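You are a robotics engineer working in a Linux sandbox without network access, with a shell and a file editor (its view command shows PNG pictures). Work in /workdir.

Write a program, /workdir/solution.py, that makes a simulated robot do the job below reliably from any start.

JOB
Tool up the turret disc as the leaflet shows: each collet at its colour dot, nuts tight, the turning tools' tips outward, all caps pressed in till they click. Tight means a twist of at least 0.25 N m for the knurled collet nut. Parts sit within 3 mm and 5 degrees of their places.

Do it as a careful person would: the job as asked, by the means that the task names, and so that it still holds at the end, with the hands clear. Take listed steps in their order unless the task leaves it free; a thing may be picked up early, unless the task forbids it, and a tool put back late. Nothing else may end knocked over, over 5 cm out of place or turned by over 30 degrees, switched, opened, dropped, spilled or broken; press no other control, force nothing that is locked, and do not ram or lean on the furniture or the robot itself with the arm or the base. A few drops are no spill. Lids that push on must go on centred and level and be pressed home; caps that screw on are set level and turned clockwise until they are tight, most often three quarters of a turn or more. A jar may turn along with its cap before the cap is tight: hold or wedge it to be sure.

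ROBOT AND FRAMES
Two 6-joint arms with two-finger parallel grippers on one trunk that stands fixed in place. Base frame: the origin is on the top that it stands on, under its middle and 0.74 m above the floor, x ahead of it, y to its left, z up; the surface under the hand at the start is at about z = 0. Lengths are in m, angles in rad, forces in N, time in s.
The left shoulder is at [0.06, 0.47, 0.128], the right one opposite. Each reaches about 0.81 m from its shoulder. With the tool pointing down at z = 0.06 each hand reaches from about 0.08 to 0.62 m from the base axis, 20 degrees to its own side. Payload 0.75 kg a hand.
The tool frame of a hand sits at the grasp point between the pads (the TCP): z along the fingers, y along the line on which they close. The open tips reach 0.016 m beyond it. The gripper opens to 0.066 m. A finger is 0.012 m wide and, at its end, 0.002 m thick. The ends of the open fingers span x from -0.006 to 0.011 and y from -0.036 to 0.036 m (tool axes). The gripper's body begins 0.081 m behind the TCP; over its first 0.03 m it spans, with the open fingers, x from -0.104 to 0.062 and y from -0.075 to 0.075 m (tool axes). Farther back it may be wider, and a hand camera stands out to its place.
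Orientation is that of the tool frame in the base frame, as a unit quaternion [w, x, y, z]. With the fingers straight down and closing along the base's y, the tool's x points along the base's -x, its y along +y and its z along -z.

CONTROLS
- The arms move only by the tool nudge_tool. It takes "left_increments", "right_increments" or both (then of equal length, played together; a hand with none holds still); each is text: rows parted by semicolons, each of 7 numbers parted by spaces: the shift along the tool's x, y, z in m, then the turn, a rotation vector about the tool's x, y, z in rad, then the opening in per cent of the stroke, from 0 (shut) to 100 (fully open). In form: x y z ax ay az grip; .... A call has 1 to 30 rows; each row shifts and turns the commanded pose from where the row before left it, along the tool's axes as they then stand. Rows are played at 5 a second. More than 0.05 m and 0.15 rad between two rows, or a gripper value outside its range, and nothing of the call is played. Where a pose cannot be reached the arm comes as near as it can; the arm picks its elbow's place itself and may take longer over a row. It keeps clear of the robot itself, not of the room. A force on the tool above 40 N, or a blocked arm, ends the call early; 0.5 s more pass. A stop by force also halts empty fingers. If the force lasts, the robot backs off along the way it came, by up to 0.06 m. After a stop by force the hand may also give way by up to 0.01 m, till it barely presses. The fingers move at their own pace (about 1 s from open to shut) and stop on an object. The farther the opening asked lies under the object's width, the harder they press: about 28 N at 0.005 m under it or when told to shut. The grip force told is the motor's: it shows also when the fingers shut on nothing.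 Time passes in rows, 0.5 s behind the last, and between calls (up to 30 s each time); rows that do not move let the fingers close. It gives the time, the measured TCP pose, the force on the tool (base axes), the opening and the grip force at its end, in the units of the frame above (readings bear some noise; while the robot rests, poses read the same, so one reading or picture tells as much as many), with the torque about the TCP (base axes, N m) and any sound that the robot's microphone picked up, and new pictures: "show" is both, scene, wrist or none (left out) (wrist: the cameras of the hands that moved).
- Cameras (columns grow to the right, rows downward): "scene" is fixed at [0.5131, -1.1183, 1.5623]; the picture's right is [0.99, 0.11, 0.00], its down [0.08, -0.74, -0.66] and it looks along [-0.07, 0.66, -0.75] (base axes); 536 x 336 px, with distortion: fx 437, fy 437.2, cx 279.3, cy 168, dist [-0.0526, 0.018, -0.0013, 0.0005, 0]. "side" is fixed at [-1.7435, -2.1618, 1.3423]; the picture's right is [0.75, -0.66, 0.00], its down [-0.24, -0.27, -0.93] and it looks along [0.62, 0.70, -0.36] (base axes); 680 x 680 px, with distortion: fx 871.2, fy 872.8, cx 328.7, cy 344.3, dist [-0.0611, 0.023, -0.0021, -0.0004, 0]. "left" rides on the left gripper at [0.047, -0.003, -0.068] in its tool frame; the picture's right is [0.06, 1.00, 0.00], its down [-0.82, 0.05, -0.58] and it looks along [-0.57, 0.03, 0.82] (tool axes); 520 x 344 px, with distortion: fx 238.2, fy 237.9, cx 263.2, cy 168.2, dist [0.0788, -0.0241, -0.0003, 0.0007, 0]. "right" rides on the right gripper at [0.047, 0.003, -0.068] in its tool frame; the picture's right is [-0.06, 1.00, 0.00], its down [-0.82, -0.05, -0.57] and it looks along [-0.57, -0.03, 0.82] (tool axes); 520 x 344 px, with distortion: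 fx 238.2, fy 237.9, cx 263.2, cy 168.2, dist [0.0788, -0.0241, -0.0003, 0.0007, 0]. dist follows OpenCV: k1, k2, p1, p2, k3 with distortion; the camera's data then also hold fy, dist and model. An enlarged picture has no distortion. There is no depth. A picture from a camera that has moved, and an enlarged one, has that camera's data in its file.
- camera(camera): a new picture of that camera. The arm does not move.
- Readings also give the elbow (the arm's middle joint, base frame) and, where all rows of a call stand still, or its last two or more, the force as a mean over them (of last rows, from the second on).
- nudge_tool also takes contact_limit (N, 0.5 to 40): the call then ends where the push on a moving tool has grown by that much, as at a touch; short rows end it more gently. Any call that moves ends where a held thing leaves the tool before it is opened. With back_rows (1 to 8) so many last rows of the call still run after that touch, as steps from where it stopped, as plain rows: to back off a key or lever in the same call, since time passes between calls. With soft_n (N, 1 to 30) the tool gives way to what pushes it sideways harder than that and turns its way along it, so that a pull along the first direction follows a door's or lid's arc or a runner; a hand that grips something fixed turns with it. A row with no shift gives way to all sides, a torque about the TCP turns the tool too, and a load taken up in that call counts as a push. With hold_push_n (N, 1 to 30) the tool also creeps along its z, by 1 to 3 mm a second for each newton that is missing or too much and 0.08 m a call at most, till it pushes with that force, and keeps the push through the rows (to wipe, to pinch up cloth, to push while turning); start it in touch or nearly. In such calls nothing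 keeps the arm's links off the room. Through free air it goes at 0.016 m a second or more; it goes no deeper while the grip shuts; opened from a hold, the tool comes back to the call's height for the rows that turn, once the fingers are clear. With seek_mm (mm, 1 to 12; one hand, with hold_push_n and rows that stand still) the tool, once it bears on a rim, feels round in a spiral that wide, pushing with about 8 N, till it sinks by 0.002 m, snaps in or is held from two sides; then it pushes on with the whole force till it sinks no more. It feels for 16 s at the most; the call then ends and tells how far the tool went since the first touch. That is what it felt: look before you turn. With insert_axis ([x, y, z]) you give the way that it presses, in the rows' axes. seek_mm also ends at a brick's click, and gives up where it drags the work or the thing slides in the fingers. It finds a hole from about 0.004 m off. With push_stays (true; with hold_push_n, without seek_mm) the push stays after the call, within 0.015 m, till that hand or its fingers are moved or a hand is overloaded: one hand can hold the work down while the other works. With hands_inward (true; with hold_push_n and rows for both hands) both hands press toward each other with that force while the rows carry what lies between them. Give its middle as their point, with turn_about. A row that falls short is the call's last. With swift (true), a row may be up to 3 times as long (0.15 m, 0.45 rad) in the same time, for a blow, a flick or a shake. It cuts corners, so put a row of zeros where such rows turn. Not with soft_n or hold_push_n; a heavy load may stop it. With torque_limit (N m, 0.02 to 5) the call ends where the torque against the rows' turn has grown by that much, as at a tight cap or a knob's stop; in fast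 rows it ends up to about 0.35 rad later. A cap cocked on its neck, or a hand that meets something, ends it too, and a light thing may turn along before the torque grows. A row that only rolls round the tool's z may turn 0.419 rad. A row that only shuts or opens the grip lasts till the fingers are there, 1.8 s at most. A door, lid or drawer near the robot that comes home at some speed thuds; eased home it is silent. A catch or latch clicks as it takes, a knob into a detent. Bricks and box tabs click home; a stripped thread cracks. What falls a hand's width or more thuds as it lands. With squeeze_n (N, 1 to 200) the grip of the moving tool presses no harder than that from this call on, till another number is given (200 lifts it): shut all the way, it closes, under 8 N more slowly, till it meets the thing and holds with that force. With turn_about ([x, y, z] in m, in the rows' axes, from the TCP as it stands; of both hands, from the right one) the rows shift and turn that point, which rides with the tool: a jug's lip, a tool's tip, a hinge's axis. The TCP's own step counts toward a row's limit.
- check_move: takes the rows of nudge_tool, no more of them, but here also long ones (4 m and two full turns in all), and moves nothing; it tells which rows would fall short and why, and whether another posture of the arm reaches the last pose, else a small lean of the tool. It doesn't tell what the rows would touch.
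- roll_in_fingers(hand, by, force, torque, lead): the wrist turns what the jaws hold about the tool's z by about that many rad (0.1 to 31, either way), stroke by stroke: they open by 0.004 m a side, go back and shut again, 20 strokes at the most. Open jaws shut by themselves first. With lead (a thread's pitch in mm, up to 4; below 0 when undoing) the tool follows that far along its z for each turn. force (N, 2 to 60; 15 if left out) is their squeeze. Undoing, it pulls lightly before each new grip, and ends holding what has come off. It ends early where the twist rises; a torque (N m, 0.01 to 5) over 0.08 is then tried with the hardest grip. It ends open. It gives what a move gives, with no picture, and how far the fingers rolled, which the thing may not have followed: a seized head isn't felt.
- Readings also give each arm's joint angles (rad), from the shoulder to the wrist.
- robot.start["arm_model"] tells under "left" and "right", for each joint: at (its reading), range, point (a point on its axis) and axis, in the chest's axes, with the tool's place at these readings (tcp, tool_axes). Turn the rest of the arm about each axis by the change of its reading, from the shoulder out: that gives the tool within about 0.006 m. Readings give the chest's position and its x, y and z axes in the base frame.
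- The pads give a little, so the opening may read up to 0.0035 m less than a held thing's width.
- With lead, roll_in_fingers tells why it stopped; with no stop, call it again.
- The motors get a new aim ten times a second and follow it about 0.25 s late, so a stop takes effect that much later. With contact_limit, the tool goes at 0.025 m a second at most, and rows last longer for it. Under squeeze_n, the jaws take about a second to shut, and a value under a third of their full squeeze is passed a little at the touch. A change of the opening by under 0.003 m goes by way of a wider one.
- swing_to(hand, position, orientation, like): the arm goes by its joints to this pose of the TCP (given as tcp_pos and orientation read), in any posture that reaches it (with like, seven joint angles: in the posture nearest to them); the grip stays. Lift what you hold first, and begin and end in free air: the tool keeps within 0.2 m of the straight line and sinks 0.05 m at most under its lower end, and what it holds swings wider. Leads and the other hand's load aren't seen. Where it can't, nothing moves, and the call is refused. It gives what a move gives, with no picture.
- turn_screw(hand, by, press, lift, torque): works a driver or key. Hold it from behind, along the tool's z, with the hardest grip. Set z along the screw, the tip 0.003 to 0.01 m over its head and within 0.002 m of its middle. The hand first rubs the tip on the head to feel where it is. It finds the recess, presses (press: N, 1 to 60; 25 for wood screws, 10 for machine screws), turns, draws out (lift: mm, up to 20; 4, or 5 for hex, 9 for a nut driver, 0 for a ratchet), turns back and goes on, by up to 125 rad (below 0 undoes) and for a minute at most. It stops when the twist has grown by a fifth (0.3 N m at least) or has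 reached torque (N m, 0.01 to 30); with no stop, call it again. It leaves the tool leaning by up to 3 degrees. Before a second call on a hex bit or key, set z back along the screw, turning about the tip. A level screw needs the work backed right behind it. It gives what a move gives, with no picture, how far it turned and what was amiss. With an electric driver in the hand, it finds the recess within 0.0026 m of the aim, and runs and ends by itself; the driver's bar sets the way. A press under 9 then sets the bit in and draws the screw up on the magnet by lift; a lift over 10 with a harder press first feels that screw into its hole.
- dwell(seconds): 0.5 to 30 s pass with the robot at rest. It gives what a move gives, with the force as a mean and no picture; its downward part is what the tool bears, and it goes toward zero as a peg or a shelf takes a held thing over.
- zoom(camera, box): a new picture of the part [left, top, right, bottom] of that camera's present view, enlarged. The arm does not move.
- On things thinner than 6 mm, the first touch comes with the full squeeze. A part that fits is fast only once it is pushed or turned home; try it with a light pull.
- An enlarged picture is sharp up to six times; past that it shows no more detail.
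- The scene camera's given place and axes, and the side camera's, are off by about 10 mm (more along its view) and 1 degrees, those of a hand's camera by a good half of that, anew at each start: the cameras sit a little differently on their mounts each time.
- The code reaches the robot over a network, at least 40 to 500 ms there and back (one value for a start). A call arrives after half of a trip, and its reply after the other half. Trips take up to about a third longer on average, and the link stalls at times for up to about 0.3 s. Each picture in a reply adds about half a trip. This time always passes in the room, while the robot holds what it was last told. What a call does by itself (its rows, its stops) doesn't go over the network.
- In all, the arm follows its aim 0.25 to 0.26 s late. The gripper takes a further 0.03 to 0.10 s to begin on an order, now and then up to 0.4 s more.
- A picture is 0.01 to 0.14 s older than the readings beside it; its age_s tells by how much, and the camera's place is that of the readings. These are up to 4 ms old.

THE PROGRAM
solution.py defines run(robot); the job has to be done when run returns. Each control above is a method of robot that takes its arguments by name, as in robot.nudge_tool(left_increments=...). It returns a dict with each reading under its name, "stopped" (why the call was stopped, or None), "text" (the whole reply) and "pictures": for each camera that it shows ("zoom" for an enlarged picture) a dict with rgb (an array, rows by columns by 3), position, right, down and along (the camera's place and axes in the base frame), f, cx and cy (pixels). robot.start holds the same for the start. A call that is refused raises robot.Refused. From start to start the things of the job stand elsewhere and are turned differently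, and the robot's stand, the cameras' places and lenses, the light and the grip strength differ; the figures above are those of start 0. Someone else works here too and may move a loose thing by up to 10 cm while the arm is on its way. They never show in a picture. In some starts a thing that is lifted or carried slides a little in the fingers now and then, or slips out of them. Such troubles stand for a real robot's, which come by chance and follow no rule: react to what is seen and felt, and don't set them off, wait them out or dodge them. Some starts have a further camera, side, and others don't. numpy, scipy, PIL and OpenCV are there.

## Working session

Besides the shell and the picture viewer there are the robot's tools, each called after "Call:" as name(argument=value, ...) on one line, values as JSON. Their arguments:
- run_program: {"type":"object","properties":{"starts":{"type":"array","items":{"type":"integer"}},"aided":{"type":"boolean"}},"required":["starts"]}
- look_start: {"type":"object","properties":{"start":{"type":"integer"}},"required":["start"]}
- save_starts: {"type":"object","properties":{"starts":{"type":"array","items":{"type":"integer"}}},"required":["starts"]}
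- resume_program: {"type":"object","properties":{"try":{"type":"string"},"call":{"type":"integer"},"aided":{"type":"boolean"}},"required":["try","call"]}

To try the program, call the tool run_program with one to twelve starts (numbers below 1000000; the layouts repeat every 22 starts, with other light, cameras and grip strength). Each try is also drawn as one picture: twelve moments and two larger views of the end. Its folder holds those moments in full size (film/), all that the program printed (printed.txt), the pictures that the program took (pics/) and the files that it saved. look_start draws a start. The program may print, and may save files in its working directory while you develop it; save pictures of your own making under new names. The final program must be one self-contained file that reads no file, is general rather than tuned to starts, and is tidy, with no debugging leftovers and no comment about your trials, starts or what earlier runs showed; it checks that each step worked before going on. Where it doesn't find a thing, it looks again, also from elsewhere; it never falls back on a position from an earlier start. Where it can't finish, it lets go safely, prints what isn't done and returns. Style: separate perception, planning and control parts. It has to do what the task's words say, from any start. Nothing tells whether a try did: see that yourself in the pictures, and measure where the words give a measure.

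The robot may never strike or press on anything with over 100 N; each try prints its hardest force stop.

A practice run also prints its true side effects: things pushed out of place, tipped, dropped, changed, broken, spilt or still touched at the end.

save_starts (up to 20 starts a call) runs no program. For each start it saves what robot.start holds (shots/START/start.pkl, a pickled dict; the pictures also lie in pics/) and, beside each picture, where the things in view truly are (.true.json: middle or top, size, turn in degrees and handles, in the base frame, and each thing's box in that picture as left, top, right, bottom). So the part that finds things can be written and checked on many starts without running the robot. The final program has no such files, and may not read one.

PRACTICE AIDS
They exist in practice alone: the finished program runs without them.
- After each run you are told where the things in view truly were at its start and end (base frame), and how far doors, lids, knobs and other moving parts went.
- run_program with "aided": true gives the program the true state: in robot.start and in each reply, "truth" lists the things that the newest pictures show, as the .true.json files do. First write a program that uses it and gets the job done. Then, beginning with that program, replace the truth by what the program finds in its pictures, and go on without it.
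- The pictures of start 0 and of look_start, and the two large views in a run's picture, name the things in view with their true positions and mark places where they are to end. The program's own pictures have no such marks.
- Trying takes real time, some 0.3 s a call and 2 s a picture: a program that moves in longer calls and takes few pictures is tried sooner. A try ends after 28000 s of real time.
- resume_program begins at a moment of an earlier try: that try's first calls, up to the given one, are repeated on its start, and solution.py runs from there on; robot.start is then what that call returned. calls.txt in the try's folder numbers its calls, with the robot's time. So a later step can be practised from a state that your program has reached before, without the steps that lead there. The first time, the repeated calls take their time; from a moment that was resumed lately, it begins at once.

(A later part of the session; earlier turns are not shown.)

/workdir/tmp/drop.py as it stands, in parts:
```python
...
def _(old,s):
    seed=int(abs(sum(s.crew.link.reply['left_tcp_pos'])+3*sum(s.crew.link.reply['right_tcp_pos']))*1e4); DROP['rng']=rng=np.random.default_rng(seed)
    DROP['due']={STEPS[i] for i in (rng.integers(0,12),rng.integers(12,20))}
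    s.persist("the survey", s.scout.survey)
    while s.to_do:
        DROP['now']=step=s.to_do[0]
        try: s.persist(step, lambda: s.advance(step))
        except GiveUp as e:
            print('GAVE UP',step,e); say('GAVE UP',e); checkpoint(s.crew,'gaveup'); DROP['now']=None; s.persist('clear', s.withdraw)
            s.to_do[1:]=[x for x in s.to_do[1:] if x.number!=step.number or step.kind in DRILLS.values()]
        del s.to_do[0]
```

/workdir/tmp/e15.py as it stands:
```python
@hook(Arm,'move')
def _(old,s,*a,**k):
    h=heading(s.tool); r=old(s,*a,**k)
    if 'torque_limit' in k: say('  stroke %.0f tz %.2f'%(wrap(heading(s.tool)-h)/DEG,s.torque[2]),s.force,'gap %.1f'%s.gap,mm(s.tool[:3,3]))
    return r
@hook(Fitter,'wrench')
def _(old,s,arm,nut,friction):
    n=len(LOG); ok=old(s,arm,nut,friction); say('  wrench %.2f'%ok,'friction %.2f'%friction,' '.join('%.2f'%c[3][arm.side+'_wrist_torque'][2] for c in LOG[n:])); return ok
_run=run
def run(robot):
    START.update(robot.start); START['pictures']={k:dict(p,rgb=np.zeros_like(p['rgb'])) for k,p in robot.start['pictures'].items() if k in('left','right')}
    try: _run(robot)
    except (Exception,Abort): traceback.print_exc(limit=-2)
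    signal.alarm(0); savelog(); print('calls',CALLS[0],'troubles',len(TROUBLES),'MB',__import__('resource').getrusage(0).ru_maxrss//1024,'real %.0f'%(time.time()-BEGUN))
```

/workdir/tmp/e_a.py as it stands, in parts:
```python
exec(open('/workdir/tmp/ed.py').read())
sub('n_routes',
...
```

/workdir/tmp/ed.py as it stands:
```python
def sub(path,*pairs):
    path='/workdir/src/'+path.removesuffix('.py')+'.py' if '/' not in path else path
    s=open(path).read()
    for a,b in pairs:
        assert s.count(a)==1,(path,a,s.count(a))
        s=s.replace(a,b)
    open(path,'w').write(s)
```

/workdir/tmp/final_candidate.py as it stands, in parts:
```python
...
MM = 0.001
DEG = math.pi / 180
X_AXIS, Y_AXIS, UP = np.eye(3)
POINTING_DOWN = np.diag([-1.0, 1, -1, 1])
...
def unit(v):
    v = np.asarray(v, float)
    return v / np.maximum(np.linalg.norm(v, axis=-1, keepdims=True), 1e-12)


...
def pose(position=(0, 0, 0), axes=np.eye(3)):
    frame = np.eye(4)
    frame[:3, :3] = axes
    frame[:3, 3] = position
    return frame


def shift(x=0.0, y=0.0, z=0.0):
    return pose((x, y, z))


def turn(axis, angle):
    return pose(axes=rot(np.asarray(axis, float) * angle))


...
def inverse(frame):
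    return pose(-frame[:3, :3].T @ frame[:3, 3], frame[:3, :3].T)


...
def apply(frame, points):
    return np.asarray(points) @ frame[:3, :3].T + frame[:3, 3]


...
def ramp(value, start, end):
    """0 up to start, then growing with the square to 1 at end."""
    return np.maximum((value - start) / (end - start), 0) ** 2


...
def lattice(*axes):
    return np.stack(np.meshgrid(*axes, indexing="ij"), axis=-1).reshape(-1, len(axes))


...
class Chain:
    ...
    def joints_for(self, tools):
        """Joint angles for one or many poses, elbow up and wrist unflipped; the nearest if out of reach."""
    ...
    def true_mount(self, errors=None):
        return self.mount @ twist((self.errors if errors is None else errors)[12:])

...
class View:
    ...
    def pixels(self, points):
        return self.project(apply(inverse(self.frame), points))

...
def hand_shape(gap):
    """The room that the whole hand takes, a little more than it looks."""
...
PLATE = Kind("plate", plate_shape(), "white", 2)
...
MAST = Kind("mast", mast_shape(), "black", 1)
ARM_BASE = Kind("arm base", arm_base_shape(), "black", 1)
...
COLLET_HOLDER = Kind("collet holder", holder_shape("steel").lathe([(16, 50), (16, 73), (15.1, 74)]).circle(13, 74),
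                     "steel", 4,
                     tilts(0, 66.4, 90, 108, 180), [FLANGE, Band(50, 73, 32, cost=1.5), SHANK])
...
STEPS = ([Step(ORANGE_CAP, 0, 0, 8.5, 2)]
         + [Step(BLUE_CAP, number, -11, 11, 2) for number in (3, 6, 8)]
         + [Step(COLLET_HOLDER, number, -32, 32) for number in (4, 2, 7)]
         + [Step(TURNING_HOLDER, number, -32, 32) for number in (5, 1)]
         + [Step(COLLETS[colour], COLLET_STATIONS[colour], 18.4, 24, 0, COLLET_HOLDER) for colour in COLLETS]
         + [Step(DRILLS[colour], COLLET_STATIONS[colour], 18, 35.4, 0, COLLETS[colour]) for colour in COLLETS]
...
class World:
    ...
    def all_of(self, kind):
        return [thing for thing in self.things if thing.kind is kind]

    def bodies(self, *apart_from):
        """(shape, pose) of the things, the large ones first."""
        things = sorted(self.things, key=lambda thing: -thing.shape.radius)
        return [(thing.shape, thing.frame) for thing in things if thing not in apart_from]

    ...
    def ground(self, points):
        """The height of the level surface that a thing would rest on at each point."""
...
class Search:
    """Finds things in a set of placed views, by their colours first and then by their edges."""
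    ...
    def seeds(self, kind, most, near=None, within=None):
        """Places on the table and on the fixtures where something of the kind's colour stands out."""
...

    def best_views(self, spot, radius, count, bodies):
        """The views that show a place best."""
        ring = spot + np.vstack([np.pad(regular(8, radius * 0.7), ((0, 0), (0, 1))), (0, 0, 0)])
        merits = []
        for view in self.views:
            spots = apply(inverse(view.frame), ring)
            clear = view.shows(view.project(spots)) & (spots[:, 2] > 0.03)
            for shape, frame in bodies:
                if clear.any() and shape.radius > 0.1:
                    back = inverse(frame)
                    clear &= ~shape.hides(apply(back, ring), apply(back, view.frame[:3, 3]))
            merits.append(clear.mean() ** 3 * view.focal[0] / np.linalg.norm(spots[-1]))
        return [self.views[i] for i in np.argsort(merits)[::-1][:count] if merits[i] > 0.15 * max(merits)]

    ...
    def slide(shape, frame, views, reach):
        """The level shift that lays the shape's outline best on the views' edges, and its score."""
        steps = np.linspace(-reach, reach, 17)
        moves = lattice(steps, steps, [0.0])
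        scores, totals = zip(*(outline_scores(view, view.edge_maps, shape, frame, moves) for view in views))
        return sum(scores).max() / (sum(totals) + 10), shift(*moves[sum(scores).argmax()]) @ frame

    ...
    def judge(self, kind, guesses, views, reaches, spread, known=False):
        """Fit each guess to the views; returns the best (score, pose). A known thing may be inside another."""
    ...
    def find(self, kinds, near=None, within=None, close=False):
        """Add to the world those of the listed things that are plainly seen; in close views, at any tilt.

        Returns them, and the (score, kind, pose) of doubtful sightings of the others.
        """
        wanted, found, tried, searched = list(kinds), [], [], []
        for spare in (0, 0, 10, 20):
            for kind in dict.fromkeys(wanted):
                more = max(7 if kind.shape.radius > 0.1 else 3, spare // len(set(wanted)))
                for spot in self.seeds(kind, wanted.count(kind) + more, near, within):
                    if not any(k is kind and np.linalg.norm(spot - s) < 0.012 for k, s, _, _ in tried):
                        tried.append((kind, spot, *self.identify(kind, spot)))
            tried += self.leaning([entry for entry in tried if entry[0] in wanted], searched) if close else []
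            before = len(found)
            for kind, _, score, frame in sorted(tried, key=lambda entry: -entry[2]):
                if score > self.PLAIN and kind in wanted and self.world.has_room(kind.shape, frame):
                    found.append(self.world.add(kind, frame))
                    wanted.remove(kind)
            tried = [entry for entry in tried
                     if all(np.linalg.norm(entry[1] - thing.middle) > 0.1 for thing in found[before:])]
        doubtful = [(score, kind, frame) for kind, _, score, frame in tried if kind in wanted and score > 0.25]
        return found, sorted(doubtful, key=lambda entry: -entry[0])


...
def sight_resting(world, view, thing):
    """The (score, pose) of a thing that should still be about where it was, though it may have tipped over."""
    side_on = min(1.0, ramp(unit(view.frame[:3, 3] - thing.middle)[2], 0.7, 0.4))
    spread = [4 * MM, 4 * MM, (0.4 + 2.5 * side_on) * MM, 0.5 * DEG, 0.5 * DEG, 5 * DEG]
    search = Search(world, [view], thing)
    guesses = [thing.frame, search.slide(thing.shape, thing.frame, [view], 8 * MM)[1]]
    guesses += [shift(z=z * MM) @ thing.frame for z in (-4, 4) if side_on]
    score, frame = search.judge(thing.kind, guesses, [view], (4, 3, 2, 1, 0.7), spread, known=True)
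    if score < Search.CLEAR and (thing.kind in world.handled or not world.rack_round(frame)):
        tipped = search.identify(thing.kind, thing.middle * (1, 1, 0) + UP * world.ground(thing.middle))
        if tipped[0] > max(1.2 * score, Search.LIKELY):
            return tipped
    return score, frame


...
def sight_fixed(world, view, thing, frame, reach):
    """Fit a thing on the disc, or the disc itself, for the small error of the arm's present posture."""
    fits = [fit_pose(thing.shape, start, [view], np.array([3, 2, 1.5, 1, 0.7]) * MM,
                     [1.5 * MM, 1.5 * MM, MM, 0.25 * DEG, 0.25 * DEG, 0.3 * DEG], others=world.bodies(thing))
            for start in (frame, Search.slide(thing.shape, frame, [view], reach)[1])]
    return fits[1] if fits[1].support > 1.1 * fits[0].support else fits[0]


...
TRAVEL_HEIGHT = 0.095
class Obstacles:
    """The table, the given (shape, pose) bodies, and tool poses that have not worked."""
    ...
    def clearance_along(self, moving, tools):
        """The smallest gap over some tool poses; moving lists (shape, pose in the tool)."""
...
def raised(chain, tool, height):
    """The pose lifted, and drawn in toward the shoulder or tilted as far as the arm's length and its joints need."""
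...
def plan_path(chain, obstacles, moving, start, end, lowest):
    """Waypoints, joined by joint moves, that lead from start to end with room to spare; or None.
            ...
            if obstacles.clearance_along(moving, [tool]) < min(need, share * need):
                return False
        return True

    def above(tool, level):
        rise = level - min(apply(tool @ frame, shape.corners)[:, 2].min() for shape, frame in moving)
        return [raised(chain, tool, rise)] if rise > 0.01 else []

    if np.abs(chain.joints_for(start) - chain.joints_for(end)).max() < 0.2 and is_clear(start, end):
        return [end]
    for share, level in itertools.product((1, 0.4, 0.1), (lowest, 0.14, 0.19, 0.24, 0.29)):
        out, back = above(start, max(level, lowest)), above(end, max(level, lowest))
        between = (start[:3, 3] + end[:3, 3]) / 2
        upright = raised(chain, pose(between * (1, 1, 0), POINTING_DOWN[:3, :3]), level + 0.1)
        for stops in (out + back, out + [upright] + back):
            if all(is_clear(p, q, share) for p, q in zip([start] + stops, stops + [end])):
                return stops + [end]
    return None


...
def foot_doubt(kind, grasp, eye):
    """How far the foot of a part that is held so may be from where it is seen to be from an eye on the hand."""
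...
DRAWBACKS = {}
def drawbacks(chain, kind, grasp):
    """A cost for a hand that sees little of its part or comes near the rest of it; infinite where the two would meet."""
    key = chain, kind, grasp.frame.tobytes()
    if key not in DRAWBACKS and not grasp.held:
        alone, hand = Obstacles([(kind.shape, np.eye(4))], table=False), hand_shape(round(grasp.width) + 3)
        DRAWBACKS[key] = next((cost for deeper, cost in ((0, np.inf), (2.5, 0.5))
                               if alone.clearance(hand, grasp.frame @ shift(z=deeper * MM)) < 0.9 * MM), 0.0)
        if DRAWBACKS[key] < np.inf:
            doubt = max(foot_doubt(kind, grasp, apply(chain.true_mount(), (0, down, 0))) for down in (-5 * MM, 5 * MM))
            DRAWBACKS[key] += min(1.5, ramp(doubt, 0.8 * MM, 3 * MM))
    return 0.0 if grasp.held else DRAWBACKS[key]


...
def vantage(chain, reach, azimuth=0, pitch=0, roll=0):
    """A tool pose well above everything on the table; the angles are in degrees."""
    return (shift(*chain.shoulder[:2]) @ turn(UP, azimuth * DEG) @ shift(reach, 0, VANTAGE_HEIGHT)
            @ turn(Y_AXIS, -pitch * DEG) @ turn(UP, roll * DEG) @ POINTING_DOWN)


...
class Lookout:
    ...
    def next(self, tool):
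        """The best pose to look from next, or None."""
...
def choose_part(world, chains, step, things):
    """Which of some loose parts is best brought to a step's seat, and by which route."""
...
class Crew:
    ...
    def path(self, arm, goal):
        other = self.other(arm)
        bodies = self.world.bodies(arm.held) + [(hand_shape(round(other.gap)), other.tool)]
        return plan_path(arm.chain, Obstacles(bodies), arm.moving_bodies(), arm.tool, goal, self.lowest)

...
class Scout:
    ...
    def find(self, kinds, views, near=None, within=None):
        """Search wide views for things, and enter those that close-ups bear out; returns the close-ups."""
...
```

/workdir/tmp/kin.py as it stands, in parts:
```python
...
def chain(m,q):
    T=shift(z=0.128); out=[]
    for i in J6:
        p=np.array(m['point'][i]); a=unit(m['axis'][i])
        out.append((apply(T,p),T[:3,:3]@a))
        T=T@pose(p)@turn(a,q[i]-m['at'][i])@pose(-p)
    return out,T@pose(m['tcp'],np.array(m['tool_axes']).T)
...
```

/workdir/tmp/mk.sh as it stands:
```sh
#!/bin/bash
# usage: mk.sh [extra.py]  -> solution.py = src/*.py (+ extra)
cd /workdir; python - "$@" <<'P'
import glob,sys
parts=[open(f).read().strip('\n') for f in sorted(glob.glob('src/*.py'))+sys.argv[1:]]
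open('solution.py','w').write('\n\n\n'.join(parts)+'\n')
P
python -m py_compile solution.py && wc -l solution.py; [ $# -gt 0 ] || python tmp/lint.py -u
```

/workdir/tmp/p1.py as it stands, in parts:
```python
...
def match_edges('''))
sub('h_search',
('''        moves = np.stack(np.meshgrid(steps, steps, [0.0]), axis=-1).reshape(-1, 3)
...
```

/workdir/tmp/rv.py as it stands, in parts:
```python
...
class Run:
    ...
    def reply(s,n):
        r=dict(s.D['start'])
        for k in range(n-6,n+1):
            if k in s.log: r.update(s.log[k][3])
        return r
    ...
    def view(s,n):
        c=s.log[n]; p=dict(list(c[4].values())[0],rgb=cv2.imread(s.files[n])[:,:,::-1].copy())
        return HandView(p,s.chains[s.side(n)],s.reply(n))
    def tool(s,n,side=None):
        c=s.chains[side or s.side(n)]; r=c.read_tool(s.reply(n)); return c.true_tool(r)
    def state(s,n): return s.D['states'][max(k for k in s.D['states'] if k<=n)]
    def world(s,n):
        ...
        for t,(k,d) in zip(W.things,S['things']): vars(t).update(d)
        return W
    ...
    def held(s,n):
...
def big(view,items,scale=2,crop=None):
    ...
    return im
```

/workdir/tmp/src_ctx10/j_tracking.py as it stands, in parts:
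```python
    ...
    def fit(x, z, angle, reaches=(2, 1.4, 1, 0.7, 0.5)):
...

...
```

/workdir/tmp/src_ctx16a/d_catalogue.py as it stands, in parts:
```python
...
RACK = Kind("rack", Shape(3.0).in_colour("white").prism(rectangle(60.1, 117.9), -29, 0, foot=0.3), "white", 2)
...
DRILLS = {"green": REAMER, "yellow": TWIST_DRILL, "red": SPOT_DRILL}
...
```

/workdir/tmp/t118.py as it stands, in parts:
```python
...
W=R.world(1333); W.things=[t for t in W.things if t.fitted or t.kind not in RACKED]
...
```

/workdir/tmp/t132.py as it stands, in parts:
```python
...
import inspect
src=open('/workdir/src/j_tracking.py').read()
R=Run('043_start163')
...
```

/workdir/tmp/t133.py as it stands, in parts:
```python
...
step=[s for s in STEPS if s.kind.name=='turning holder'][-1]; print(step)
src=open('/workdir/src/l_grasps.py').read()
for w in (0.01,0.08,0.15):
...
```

View /workdir/tmp/v.png

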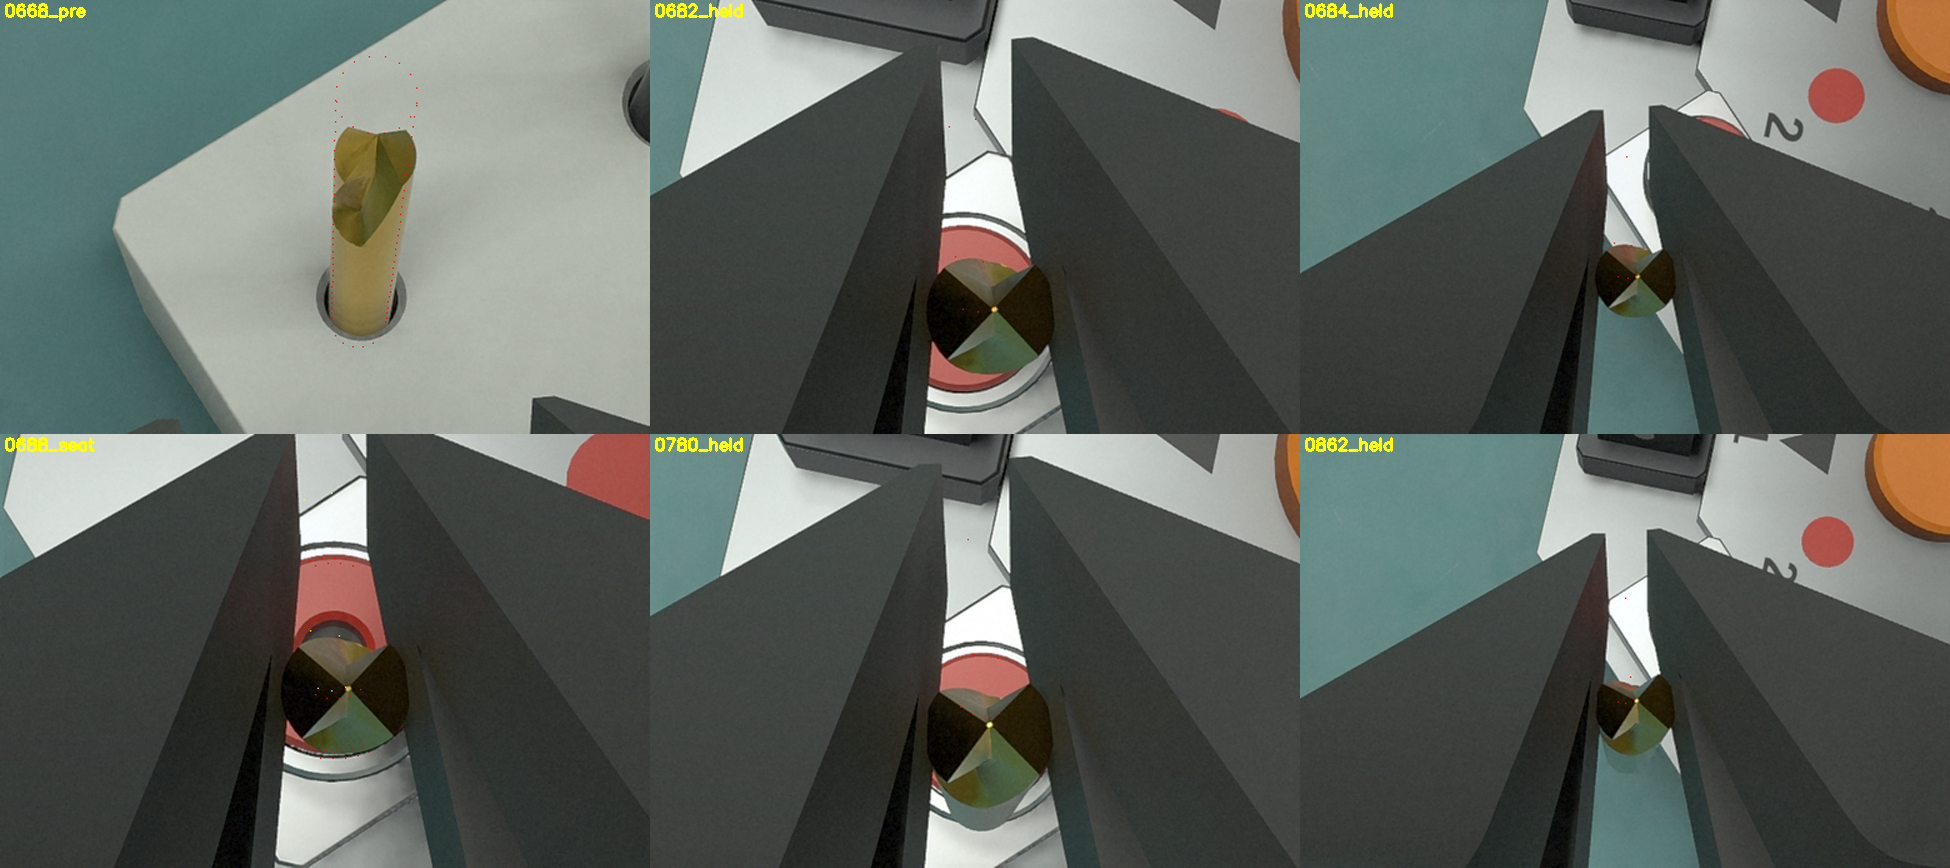

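```bash
cd /workdir && cat > tmp/t135.py <<'E'
import glob,re,collections,numpy as np
H=collections.defaultdict(list); P=collections.defaultdict(list)
for f in sorted(glob.glob('runs/04[0-4]_*/dev.txt')+glob.glob('runs/039_*/dev.txt')):
    L=open(f,errors='ignore').read().split('\n')
    for i,l in enumerate(L):
        m=re.search(r'insert the (spot drill|twist drill|reamer|facing tool|threading tool) .* [lr] p(-?\d+) h(\d+)',l)
        if m:
            h=re.search(r'held ([\d.]+)',L[i+1]); 
            nxt=next((x for x in L[i+1:i+12] if 'lower' in x),'')
            if h: H[('drill' if 'tool' not in m[1] else 'tool',int(round(int(m[2])/5)*5))].append((float(h[1]),'True' in nxt))
        m=re.search(r'pick (.*?) \[',l)
        if m:
            h=re.search(r'pre ([\d.]+) \[(.*)\]',L[i+1])
            if h: P[m[1]].append((float(h[1]),np.linalg.norm([float(x) for x in h[2].split()])))
for k in sorted(H): a=np.array(H[k]); print(k,len(a),'median held %.2f'%np.median(a[:,0]),'low',(a[:,0]<.33).sum(),'first miss',(a[:,1]==0).sum())
for k in P: a=np.array(P[k]); print(k,len(a),'med %.2f'%np.median(a[:,0]),'shift>4:',[(s,round(d,1)) for s,d in a if d>4][:9],'low:',[(s,round(d,1)) for s,d in a if s<.45 and d<=4][:7])
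E
python3 tmp/t135.py | sed 's/np.float64//g; s/[()]//g' | cut -c1-260; cat > tmp/t136.py <<'E'
exec(open('/workdir/tmp/rv.py').read())
R=Run('044_start185'); W=R.world(664); t=W.all_of(DRILLS['red'])[0]; v=R.view(668)
s=Search(W,[v],t); spread=[4*MM,4*MM,.4*MM,.5*DEG,.5*DEG,5*DEG]; ims=[]
for g in (t.frame,s.slide(t.shape,t.frame,[v],8*MM)[1]):
    sc,f=s.judge(t.kind,[g],[v],(4,3,2,1,.7),spread,known=True); print(round(sc,2),np.round((g-t.frame)[:3,3]*1000,1),np.round((f-t.frame)[:3,3]*1000,1)); ims.append(big(v,[(t.shape,g),(t.shape,f)],1.3))
rack=W.all_of(RACK)[0]; fit=sight_fixed(W,v,rack,rack.frame,8*MM); E_=fit.frame@inverse(rack.frame); print(fit.support,fit.seen,np.round((E_@t.frame-t.frame)[:3,3]*1000,1)); ims.append(big(v,[(rack.shape,fit.frame),(t.shape,E_@t.frame)],1.3))
cv2.imwrite('/workdir/tmp/v.png',np.hstack(ims))
E
python3 tmp/t136.py; grep -n "^RACK\|^DRILLS" -A3 src/d_catalogue.py | cut -c1-170; grep -n "def rack_shape" -A8 src/d_catalogue.py
```

```text
'drill', -60 1 median held 0.61 low 0 first miss 0
'drill', -50 2 median held 0.52 low 0 first miss 0
'drill', -30 2 median held 0.57 low 0 first miss 1
'drill', -25 6 median held 0.56 low 0 first miss 0
'drill', -20 13 median held 0.58 low 0 first miss 2
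'drill', -15 10 median held 0.69 low 0 first miss 0
'drill', -10 12 median held 0.70 low 0 first miss 0
'drill', -5 5 median held 0.63 low 0 first miss 0
'drill', 0 3 median held 0.70 low 0 first miss 1
'drill', 15 1 median held 0.42 low 0 first miss 0
'drill', 20 4 median held 0.26 low 3 first miss 0
'drill', 25 1 median held 0.29 low 1 first miss 0
'drill', 30 4 median held 0.21 low 3 first miss 2
'drill', 40 26 median held 0.36 low 10 first miss 9
'drill', 50 30 median held 0.54 low 2 first miss 6
'drill', 60 19 median held 0.55 low 0 first miss 4
'drill', 70 1 median held 0.63 low 0 first miss 0
'tool', -60 4 median held 0.71 low 0 first miss 1
'tool', -45 1 median held 0.53 low 0 first miss 0
'tool', -25 2 median held 0.64 low 0 first miss 1
'tool', -20 4 median held 0.46 low 0 first miss 2
'tool', -15 6 median held 0.65 low 0 first miss 1
'tool', -10 4 median held 0.63 low 0 first miss 2
'tool', 0 5 median held 0.55 low 0 first miss 2
'tool', 5 3 median held 0.49 low 0 first miss 2
'tool', 15 1 median held 0.47 low 0 first miss 0
'tool', 40 7 median held 0.55 low 0 first miss 5
'tool', 50 15 median held 0.60 low 0 first miss 4
'tool', 60 27 median held 0.46 low 0 first miss 11
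'tool', 70 6 median held 0.61 low 0 first miss 1
'tool', 80 2 median held 0.53 low 0 first miss 0
orange cap 53 med 0.76 shift>4: [0.85, 4.7, 0.85, 4.4] low: []
blue cap 171 med 0.81 shift>4: [0.56, 4.1, 0.6, 7.8] low: []
collet holder 161 med 0.64 shift>4: [0.72, 9.8, 0.6, 7.2, 0.71, 5.4, 0.38, 23.0, 0.44, 17.0, 0.46, 22.6, 0.66, 17.1, 0.17, 11.6, 0.72, 4.0] low: []
turning holder 107 med 0.70 shift>4: [0.78, 4.2, 0.05, 5.5, 0.64, 4.2] low: [0.06, 0.7]
red collet 45 med 0.69 shift>4: [0.47, 6.4] low: []
yellow collet 49 med 0.72 shift>4: [] low: []
green collet 72 med 0.68 shift>4: [0.73, 4.2, 0.53, 15.3, 0.22, 10.5, 0.62, 6.2, 0.61, 4.5, 0.69, 5.2] low: [0.33, 1.8]
spot drill 48 med 0.58 shift>4: [0.33, 6.6, 0.28, 5.2, 0.51, 4.8, 0.33, 6.6] low: [0.39, 1.1, 0.4, 1.0]
twist drill 53 med 0.61 shift>4: [0.67, 5.4, 0.62, 4.8, 0.68, 5.6, 0.31, 8.9, 0.37, 9.9, 0.38, 9.5, 0.68, 5.0] low: [0.41, 1.8, 0.39, 0.4, 0.38, 0.8, 0.44, 0.6]
reamer 67 med 0.57 shift>4: [0.61, 6.3, 0.63, 5.9, 0.62, 5.2, 0.51, 7.8, 0.41, 8.9, 0.54, 31.4, 0.47, 7.0, 0.42, 8.9, 0.52, 6.0] low: [0.42, 0.5, 0.36, 0.2, 0.44, 2.2]
nut 153 med 0.74 shift>4: [0.73, 4.2, 0.59, 5.3, 0.85, 4.2, 0.71, 4.6, 0.81, 4.5, 0.8, 5.2, 0.83, 6.4] low: []
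facing tool 61 med 0.63 shift>4: [0.73, 4.6, 0.63, 28.0, 0.7, 4.2, 0.76, 6.5, 0.56, 5.2, 0.13, 11.1, 0.59, 5.2, 0.44, 4.6, 0.72, 5.4] low: [0.41, 1.2, 0.29, 1.7, 0.2, 0.7, 0.22, 1.4, 0.21, 0.6, 0.24, 1.1]
threading tool 93 med 0.55 shift>4: [0.67, 37.8, 0.15, 5.3, 0.49, 5.3, 0.4, 4.0, 0.57, 35.1, 0.63, 4.1, 0.44, 4.4, 0.68, 34.6, 0.2, 7.3] low: [0.44, 0.6, 0.44, 1.8, 0.43, 0.9, 0.4, 2.6, 0.38, 3.2, 0.4, 1.9, 0.41, 3.5]
0.17 [0. 0. 0.] [-0.2 -0.1 -0. ]
0.33 [ 3. -6.  0.] [ 2.5 -6.   0. ]
0.6947240867671888 42.4 [-2.2 -2.  -0.2]
175:RACK = Kind("rack", Shape(3.0).in_colour("white").prism(rectangle(60.1, 117.9), -29, 0, foot=0.3), "white", 2)
176-LEAFLET = Kind("leaflet", leaflet_shape(), "white", 1, swing=60 * DEG)
177-MAST = Kind("mast", mast_shape(), "black", 1)
178-ARM_BASE = Kind("arm base", arm_base_shape(), "black", 1)
--
209:RACK_ROWS = [(tuple(COLLETS.values()), [shift(-33 * MM, y * MM, -9 * MM) for y in (-75, 0, 75)]),
210-             ((SPOT_DRILL, TWIST_DRILL, REAMER, FACING_TOOL, THREADING_TOOL),
211-              [shift(32.5 * MM, y * MM, -25 * MM) for y in (-96, -48, 0, 48, 96)])]
212:RACKED = [kind for row, _ in RACK_ROWS for kind in row]
213-
214-
215-class Step(NamedTuple):
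--
237:DRILLS = {"green": REAMER, "yellow": TWIST_DRILL, "red": SPOT_DRILL}
238-STEPS = ([Step(ORANGE_CAP, 0, 0, 8.5, 2)]
239-         + [Step(BLUE_CAP, number, -11, 11, 2) for number in (3, 6, 8)]
240-         + [Step(COLLET_HOLDER, number, -32, 32) for number in (4, 2, 7)]
```

View /workdir/tmp/v.png

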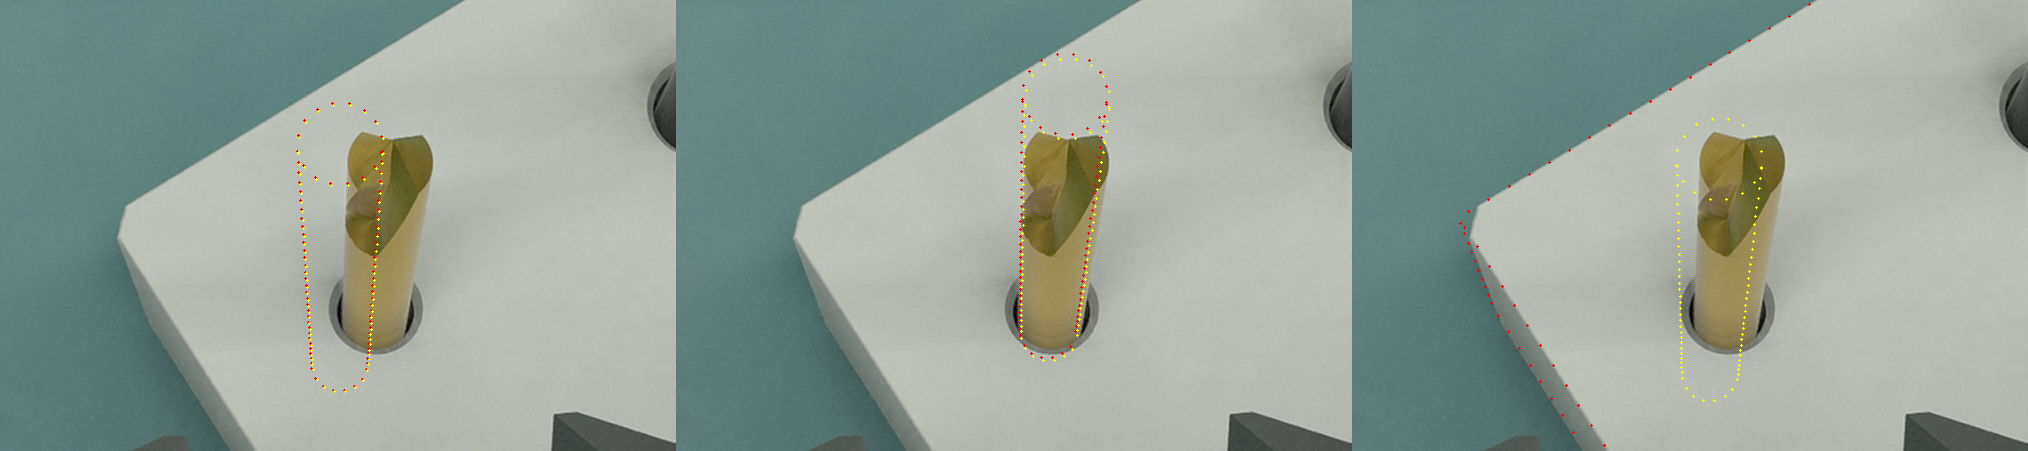

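```bash
cd /workdir && python3 - <<'E'
exec(open('tmp/ed.py').read())
sub('j_tracking',
("""    if score < Search.CLEAR and (thing""","""    if score < Search.CLEAR:
        steps = np.arange(-6, 7, 3) * MM
        guesses = [shift(*move) @ thing.frame for move in lattice(steps, steps, [0.0])]
        other = search.judge(thing.kind, guesses, [view], (2, 1.4, 1, 0.7), spread, known=True)
        score, frame = other if other[0] > 1.1 * score else (score, frame)
    if score < Search.CLEAR and (thing"""))
sub('l_grasps',
("""            doubt = max(foot_doubt(kind, grasp, apply(chain.true_mount(), (0, down, 0))) for down in (-5 * MM, 5 * MM))
            DRAWBACKS[key] += min(1.5, ramp(doubt, 0.8 * MM, 3 * MM))
""","""            eyes = apply(chain.true_mount(), [(0, -5 * MM, 0), (0, 5 * MM, 0)])
            doubt = max(foot_doubt(kind, grasp, eye) for eye in eyes)
            off_axis = np.linalg.norm(apply(grasp.frame, eyes.mean(axis=0))[:2])
            end_on = 1.3 * ramp(off_axis, 0.034, 0.014) * (kind in DRILLS.values())
            DRAWBACKS[key] += min(1.5, ramp(doubt, 0.8 * MM, 3 * MM) + end_on)
"""))
E
tmp/mk.sh tmp/devlog.py tmp/e15.py; cat > tmp/t137.py <<'E'
exec(open('/workdir/tmp/rv.py').read())
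import re,sys
ims=[]
for d in sorted(glob.glob('/workdir/runs/04[124]_*'))[int(sys.argv[1])::2]:
    L=open(d+'/dev.txt',errors='ignore').read().split('\n'); R=None
    for i,l in enumerate(L):
        m=re.match(r'\[(\d+)\] pick (.*?) \[(.*?)\]',l); h=m and re.match(r'\[(\d+)\]  pre ([\d.]+) \[(.*)\]',L[i+1])
        if h and float(h[2])<0.53:
            R=R or Run(os.path.basename(d)); W=R.world(int(m[1])); p=np.array([float(x) for x in m[3].split()])/1000
            t=min((t for t in W.things if t.kind.name==m[2]),key=lambda t:np.linalg.norm(t.middle-p),default=None)
            if t is None or np.linalg.norm(t.middle-p)>1e-3: continue
            v=R.view(int(h[1])); t0=time.time(); sc,f=sight_resting(W,v,t); dd=(apply(f,t.shape.middle)-t.middle)*1000
            ch=np.linalg.norm(dd-[float(x) for x in h[3].split()])>1
            print(d[-7:],m[2],h[2],h[3],'->',round(sc,2),np.round(dd,1),round(time.time()-t0,1),'CHANGED' if ch else '')
            if ch: ims.append(big(v,[(t.shape,f)],1))
if ims: cv2.imwrite('/workdir/tmp/v%s.png'%sys.argv[1],np.hstack(ims[:4]))
E
(python3 tmp/t137.py 0 > tmp/o0.txt 2>&1 & python3 tmp/t137.py 1 > tmp/o1.txt 2>&1; wait); cat tmp/o0.txt tmp/o1.txt | grep -c . ; cat tmp/o0.txt tmp/o1.txt | grep "CHANGED\|Error" | cut -c1-120; cat tmp/o0.txt tmp/o1.txt | awk '{print $(NF)}' | sort -n | tail -2
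```

```text
3204 solution.py
53
tart163 twist drill 0.37  5.4 -8.3  0.  -> 0.66 [-1.4 -3.1 -0.1] 0.6 CHANGED
tart163 reamer 0.45 -4.1 -4.3 -0.2 -> 0.42 [-2.2 -6.7  0.1] 0.6 CHANGED
tart167 collet holder 0.48  0.1 -2.2  0.3 -> 0.58 [ 0.4 -4.7 -1.1] 0.8 CHANGED
tart167 spot drill 0.28 -1.9  4.8  0.  -> 0.59 [-4.9 -1.9 -0. ] 0.4 CHANGED
tart164 spot drill 0.33 6.5 1.2 0.  -> 0.57 [-4.  -6.3  0. ] 0.4 CHANGED
tart164 facing tool 0.13  8.  -7.7 -0.  -> 0.15 [ 2.9 -0.1  0. ] 0.7 CHANGED
tart168 turning holder 0.05 5.  2.2 0.  -> 0.07 [3.3 5.9 0. ] 0.6 CHANGED
tart170 spot drill 0.49 -1.3  0.8  0.  -> 0.59 [-3.  -0.3 -0. ] 0.5 CHANGED
tart178 twist drill 0.38  5.9 -7.4  0.  -> 0.65 [-2.2 -2.8  0.1] 0.3 CHANGED
tart181 threading tool 0.39 -3.7 -4.1 -0.6 -> 0.44 [-3.1 -5.3  0.3] 0.4 CHANGED
tart185 spot drill 0.33  2.5 -6.1  0.  -> 0.68 [-3.3 -3.6 -0. ] 0.5 CHANGED
tart185 reamer 0.43 -4.5 -7.2  0.  -> 0.49 [-5.6 -5.9 -0. ] 0.5 CHANGED
0.8
1.1
```

```bash
cd /workdir && cat > tmp/t138.py <<'E'
exec(open('/workdir/tmp/rv.py').read())
import re,sys
for d in sorted(glob.glob('/workdir/runs/04[124]_*'))[int(sys.argv[1])::2]:
    L=open(d+'/dev.txt',errors='ignore').read().split('\n'); R=None
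    for i,l in enumerate(L):
        m=re.match(r'\[(\d+)\] pick (spot drill|twist drill|reamer) .* ([lr]) p(-?\d+)',l)
        if m and '==' in L[i-1] and 12<int(m[4])<46:
            R=R or Run(os.path.basename(d)); W=R.world(int(m[1])); W.setbacks=[]; step=next(s for s in STEPS if s.kind.name==m[2])
            th,r=choose_part(W,list(R.chains.values()),step,W.all_of(step.kind))
            print(d[-7:],m[2],m[3],m[4],'->',round(r.cost,1),r.way,r.start.chain.side,int(r.start.grasp.family[2]))
E
(timeout 200 python3 tmp/t138.py 0 > tmp/o0.txt 2>&1 & timeout 200 python3 tmp/t138.py 1 > tmp/o1.txt 2>&1; wait); cat tmp/o0.txt tmp/o1.txt | cut -c1-100; grep -a -n "" runs/044_start180/dev.txt | sed -n 42,50p | cut -c1-150
```

```text
tart163 spot drill r 39 -> 2.0 seat right -30
tart165 twist drill r 39 -> 2.2 seat right -25
tart169 twist drill r 39 -> 2.1 seat right -25
tart171 spot drill r 39 -> 1.9 seat right -30
tart175 twist drill r 39 -> 2.0 seat right -25
tart166 spot drill r 29 -> 2.0 seat right -30
tart168 twist drill r 39 -> 2.5 seat right 50
tart172 spot drill r 39 -> 2.1 seat right -30
tart172 twist drill r 39 -> 2.9 seat right 50
tart176 twist drill r 39 -> 2.8 seat right 40
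tart178 spot drill r 29 -> 2.0 seat right -30
tart179 twist drill r 39 -> 2.3 seat right -30
tart185 spot drill r 39 -> 2.0 seat right -30
42:[298]  grabbed gap 18.7 [ 0.1 -0.7 -0.3 -2.4 -0.3 -0.2]
43:[302] hand over [234.   49.6 220. ] r p-170 h9 w18 c1.4 o30 | l p0 h14 w32 c0.8 o44
44:[302] TROUBLE the right arm has no clear way
45:[302] hand over [250.4 -66.  220. ] r p-170 h9 w18 c0.9 o30 | l p0 h14 w32 c1.1 o44
46:[302] TROUBLE the right arm has no clear way
47:[302] hand over [340.   47.9 220. ] r p-170 h9 w18 c1.1 o30 | l p0 h14 w32 c1.2 o44
48:[302] TROUBLE the right arm has no clear way
49:[302] hand over [340. -72. 220.] r p-170 h9 w18 c1.0 o30 | l p0 h14 w32 c1.4 o44
50:[302] TROUBLE the right arm has no clear way
```

```bash
cd /workdir && python3 - <<'E'
exec(open('tmp/ed.py').read())
sub('k_clearance',
("""        between = (start[:3, 3] + end[:3, 3]) / 2
        upright = raised(chain, pose(between * (1, 1, 0), POINTING_DOWN[:3, :3]), level + 0.1)
        for stops in (out + back, out + [upright] + back):
""","""        between = (start[:3, 3] + end[:3, 3]) / 2
        drawn_in = chain.shoulder + 0.27 * unit((between - chain.shoulder) * (1, 1, 0))
        upright, tucked = (raised(chain, pose(spot * (1, 1, 0), POINTING_DOWN[:3, :3]), level + 0.1)
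                           for spot in (between, drawn_in))
        for stops in (out + back, out + [upright] + back, out + [tucked] + back):
"""))
sub('h_search',
("""                for spot in self.seeds(kind, wanted.count(kind) + more, near, within):
""","""                blind = self.spots_round(near) if spare and near is not None and kind in self.world.handled else []
                for spot in self.seeds(kind, wanted.count(kind) + more, near, within) + blind:
"""),
("""    def best_views(self""","""    def spots_round(self, near):
        \"\"\"Places round the one where a part was lost: on a fixture of its own colour it gives no seed.\"\"\"
        steps = np.arange(-2, 3) * 0.03
        spots = near * (1, 1, 0) + lattice(steps, steps, [0.0])
        return [spot + UP * height for spot, height in zip(spots, self.world.ground(spots)) if height > 0.02]

    def best_views(self"""))
E
tmp/mk.sh tmp/devlog.py tmp/e15.py; grep -a -n "DROP collet holder" -A4 runs/044_start170/dev.txt | cut -c1-120; cat > tmp/t139.py <<'E'
exec(open('/workdir/tmp/rv.py').read())
import re
R=Run('044_start180'); W=R.world(302); ch=R.chains['right']; start=R.tool(302,'right')
S=R.state(302); a=S['arms'][1]; held=W.things[a['held']]
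moving=[(hand_shape(19),np.eye(4)),(held.shape,a['grip'])]
for goal in (vantage(ch,0.2),shift(.25,-.06,.22)@POINTING_DOWN,shift(.25,-.06,.22)@turn(X_AXIS,1.2)@POINTING_DOWN):
    p=plan_path(ch,Obstacles(W.bodies(held)),moving,start,goal,TRAVEL_HEIGHT); print(p and [np.round(x[:3,3]*1000) for x in p])
R=Run('044_start170')
n0=int(re.search(r'\[(\d+)\] TROUBLE the collet holder slipped',open(R.dir+'/dev.txt',errors='ignore').read())[1])
W=R.world(n0); W.handled={COLLET_HOLDER}; lost=[t for t in W.things if t.kind is COLLET_HOLDER and not t.fitted]; print([np.round(t.middle*1000) for t in lost]); near=lost[0].middle
W.things=[t for t in W.things if t not in lost]
ns=[n for n in sorted(R.files) if n0<n<n0+40]; wide=[R.view(n) for n in ns if R.log[n][1]=='camera'][:12]
print([(n,R.log[n][1]) for n in ns][:20], [ (t.kind.name,np.round(t.middle*1000)) for t in W.things if t.kind is PLATE])
t0=time.time(); f,d=Search(W,wide).find([COLLET_HOLDER],near,.35); print([(np.round(t.middle*1000),round(t.frame[2,2],2)) for t in f],[(round(s,2),np.round(F[:3,3]*1000),round(F[2,2],2)) for s,k,F in d[:4]],time.time()-t0)
P=np.array([.364,.243,.075]); vs=Search(W,wide).best_views(P,.04,3,[])
F=f[0].frame if f else d[0][2] if d else shift(*P)
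ims=[]
for v in vs:
    im=big(v,[(COLLET_HOLDER.shape,F)],2.5); u,w=(v.pixels(P[None])[0]*2.5).astype(int); im=np.pad(im,((220,220),(220,220),(0,0))); ims.append(im[w:w+440,u:u+440])
cv2.imwrite('/workdir/tmp/v.png',np.hstack(ims))
E
python3 tmp/t139.py
```

```text
3213 solution.py
73:[432] DROP collet holder [371.3 234.2 169.1]
74-[434] TROUBLE the collet holder slipped from the left hand
75-[463]  done 0.14 [-0.2 -0.2 -4.4] tilt 0.1
76-[751] GAVE UP no collet holder was found
77-[751] == clear t=1615 real 1048
None
None
None
[array([373., 233.,  37.])]
[(438, 'camera'), (440, 'camera'), (442, 'camera'), (444, 'camera'), (446, 'camera'), (448, 'camera'), (450, 'zoom'), (452, 'zoom'), (456, 'zoom'), (458, 'zoom'), (461, 'zoom'), (463, 'zoom'), (465, 'camera'), (467, 'camera'), (470, 'camera'), (472, 'camera')] [('plate', array([428., 302.,  19.]))]
[(array([371., 236.,  74.]), np.float64(1.0))] [] 12.135096311569214
```

View /workdir/tmp/v.png

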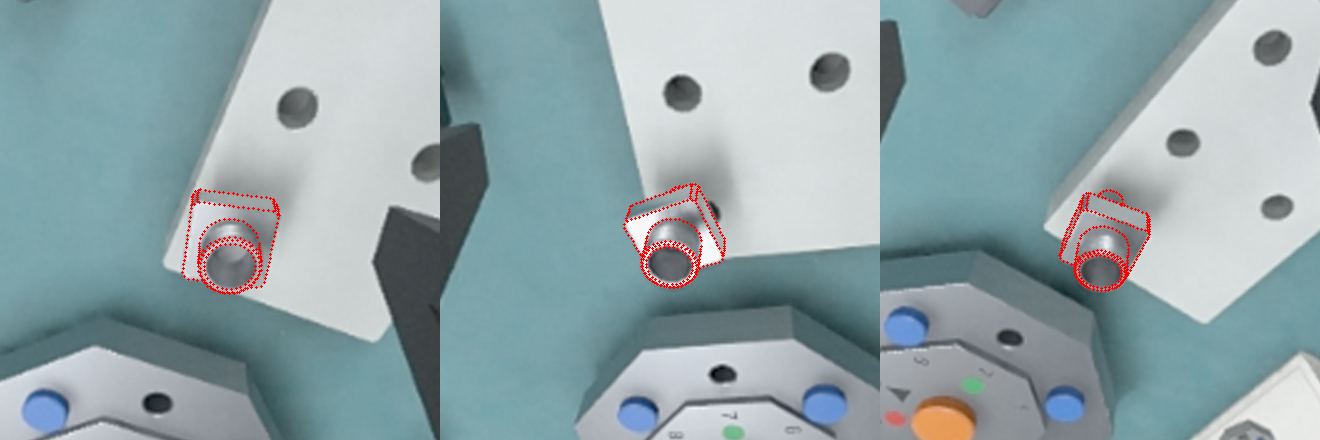

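```bash
cd /workdir && python3 - <<'E'
exec(open('tmp/ed.py').read())
sub('h_search',
("if spare and near is not None and kind in self.world.handled else []","if spare and near is not None and kind.colour == \"steel\" else []"),
("""Places round the one where a part was lost: on a fixture of its own colour it gives no seed.""","""Places on the fixtures round the one where a steel part was lost; it does not stand out from them."""),
("steps = np.arange(-2, 3) * 0.03","steps = np.arange(-3, 4) * 0.03"))
E
cat > tmp/t140.py <<'E'
exec(open('/workdir/tmp/rv.py').read())
R=Run('044_start180'); W=R.world(302); ch=R.chains['right']; start=R.tool(302,'right')
S=R.state(302); a=S['arms'][1]; held=W.things[a['held']]
moving=[(hand_shape(19),np.eye(4)),(held.shape,a['grip'])]; O=Obstacles(W.bodies(held))
print(np.round(start*1000)[:3],[(t.kind.name,np.round(t.frame[:3,3]*1000)) for t in W.things if t.kind in (MAST,ARM_BASE)])
print([round(O.clearance_along(moving,[raised(ch,start,h)])*1000) for h in (0,.02,.04,.06,.1,.15,.2)])
print([round(O.clearance_along(moving,[shift(0,-d,0.02)@start])*1000) for d in (0,.02,.04,.06,.1,.15,.2)])
for n in (291,292,293,298,302): 
    r=R.reply(n); print(n,np.round(np.array(r['right_tcp_pos'])*1000))
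E
python3 tmp/t140.py
```

```text
[[ 812.  558.  173. -106.]
 [ 559. -828.   47.  -79.]
 [ 170.   58. -984.   72.]] [('mast', array([0., 0., 0.])), ('arm base', array([ 60., 470.,   0.])), ('arm base', array([  60., -470.,    0.]))]
[29, 23, 19, 13, 4, -7, -11]
[23, 30, 30, 30, 30, 30, 30]
291 [ 252. -461.  309.]
292 [  28. -198.  179.]
293 [-104. -100.   90.]
298 [-99. -88.  33.]
302 [-100.  -88.   73.]
```

```bash
cd /workdir && python3 - <<'E'
exec(open('tmp/ed.py').read())
sub('k_clearance',
("""        drawn_in = chain.shoulder + 0.27 * unit((between - chain.shoulder) * (1, 1, 0))
        upright, tucked = (raised(chain, pose(spot * (1, 1, 0), POINTING_DOWN[:3, :3]), level + 0.1)
                           for spot in (between, drawn_in))
        for stops in (out + back, out + [upright] + back, out + [tucked] + back):
""","""        upright = raised(chain, pose(between * (1, 1, 0), POINTING_DOWN[:3, :3]), level + 0.1)
        inner = [drawn_in((out or [start])[0]), drawn_in((back or [end])[0])]
        for stops in (out + back, out + [upright] + back, out + inner + back):
"""),
("""    if np.abs(chain.joints_for(start) - chain""","""    def drawn_in(tool):
        inward = (chain.shoulder - tool[:3, 3]) * (1, 1, 0)
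        return raised(chain, shift(*unit(inward) * np.clip(np.linalg.norm(inward) - 0.26, 0, 0.15)) @ tool, 0.01)

    if np.abs(chain.joints_for(start) - chain"""))
E
tmp/mk.sh tmp/devlog.py tmp/e15.py; sed -i '/^R=Run(.044_start170.)/,$d' tmp/t139.py; python3 tmp/t139.py; grep -n '"steel"' src/d_catalogue.py | cut -c1-110
```

```text
3216 solution.py
[array([-106.,  -79.,  127.]), array([ -47., -218.,  137.]), array([ 260., -470.,  320.]), array([ 260., -470.,  310.])]
[array([-106.,  -79.,  127.]), array([ -47., -218.,  137.]), array([ 187., -196.,  230.]), array([250., -60., 220.])]
[array([-106.,  -79.,  127.]), array([ -47., -218.,  137.]), array([ 187., -196.,  230.]), array([250., -60., 220.])]
186:COLLET_HOLDER = Kind("collet holder", holder_shape("steel").lathe([(16, 50), (16, 73), (15.1, 74)]).circle
187:                     "steel", 4,
197:REAMER = Kind("reamer", drill_shape("steel", 6, 74, 1), "steel", 0, tilts(0, 90), [Band(0, 73, 12)])
205:THREADING_TOOL = Kind("threading tool", turning_tool_shape("steel", [(21.5, 0), (7.2, 5.9), (7.2, -5.9)]),
```

```bash
cd /workdir && grep -n -i "resume\|restore" tmp/*.py | cut -c1-200 | head -8; sed -n '/^def run/,$p' tmp/devlog.py | cut -c1-240; sed -n '/== the nut at station 2/,+16p' runs/044_start170/dev.txt | cut -c1-130 | tail -9; sed -n '1190,1198p' runs/044_start170/calls.txt | cut -c1-150
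```

```text
tmp/devlog.py:20:    if 'RESUME' not in globals():
tmp/devlog.py:23:    start,n,S=pickle.loads(zlib.decompress(base64.b64decode(RESUME))); START.update(start); CALLS[0]=n
tmp/e4.py:47:    crew,resumed=make_crew(robot); sc=Scout(crew); W=crew.world; arm=crew.arms[0]
tmp/e4.py:49:        if not resumed: print('missing',[k.name for k in sc.survey()],crew.link.reply['t'])
tmp/e6.py:21:    crew,resumed=make_crew(robot); job=Job(crew); W=crew.world
tmp/e6.py:23:        if not resumed:
tmp/e7.py:19:    crew,resumed=make_crew(robot); job=Job(crew); W=crew.world
tmp/e8.py:23:    crew,resumed=make_crew(robot); job=Job(crew); W=crew.world
[1146]  lower True (0.3, 0) -0.3,1.0,83 0.2,0.8,77 0.5,0.6,70 0.1,0.7,64 -0.3,0.4,56 1.3,0.5,53 0.1,0.3,45 0.1,0.3,39 0.8,0.5,35 0
[1154]  done 0.62 [ 0.5 -0.   5.5] tilt 0.4
[1156]  done 0.72 [-0.2 -0.3  5.1] tilt 0.4
[1165]   stroke 150 tz 0.09 [1.3 3.2 3.2] gap 40.2 [300.9 -79.6 120.8]
[1171]   stroke 150 tz 0.13 [3.  4.  7.8] gap 40.2 [300.1 -79.2 121.4]
[1177]   stroke 151 tz 0.13 [2.7 3.6 7.8] gap 40.2 [300.5 -79.8 119.8]
[1183]   stroke 150 tz 0.08 [ 0.3 -0.2  3.9] gap 40.2 [300.1 -79.3 118.9]
[1189]   stroke 150 tz 0.08 [1.5 2.3 9.2] gap 40.2 [299.9 -79.1 117.6]
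[1194]      stopped in row 10 (right hand): the torque grew by the amount asked; t
1190 2334.8 s nudge_tool
1191 2341.5 s nudge_tool
1192 2345.1 s nudge_tool
1193 2347.0 s nudge_tool
1194 2349.9 s nudge_tool
1195 2351.1 s nudge_tool
1196 2353.7 s nudge_tool
1197 2355.6 s nudge_tool
1198 2356.6 s nudge_tool
```

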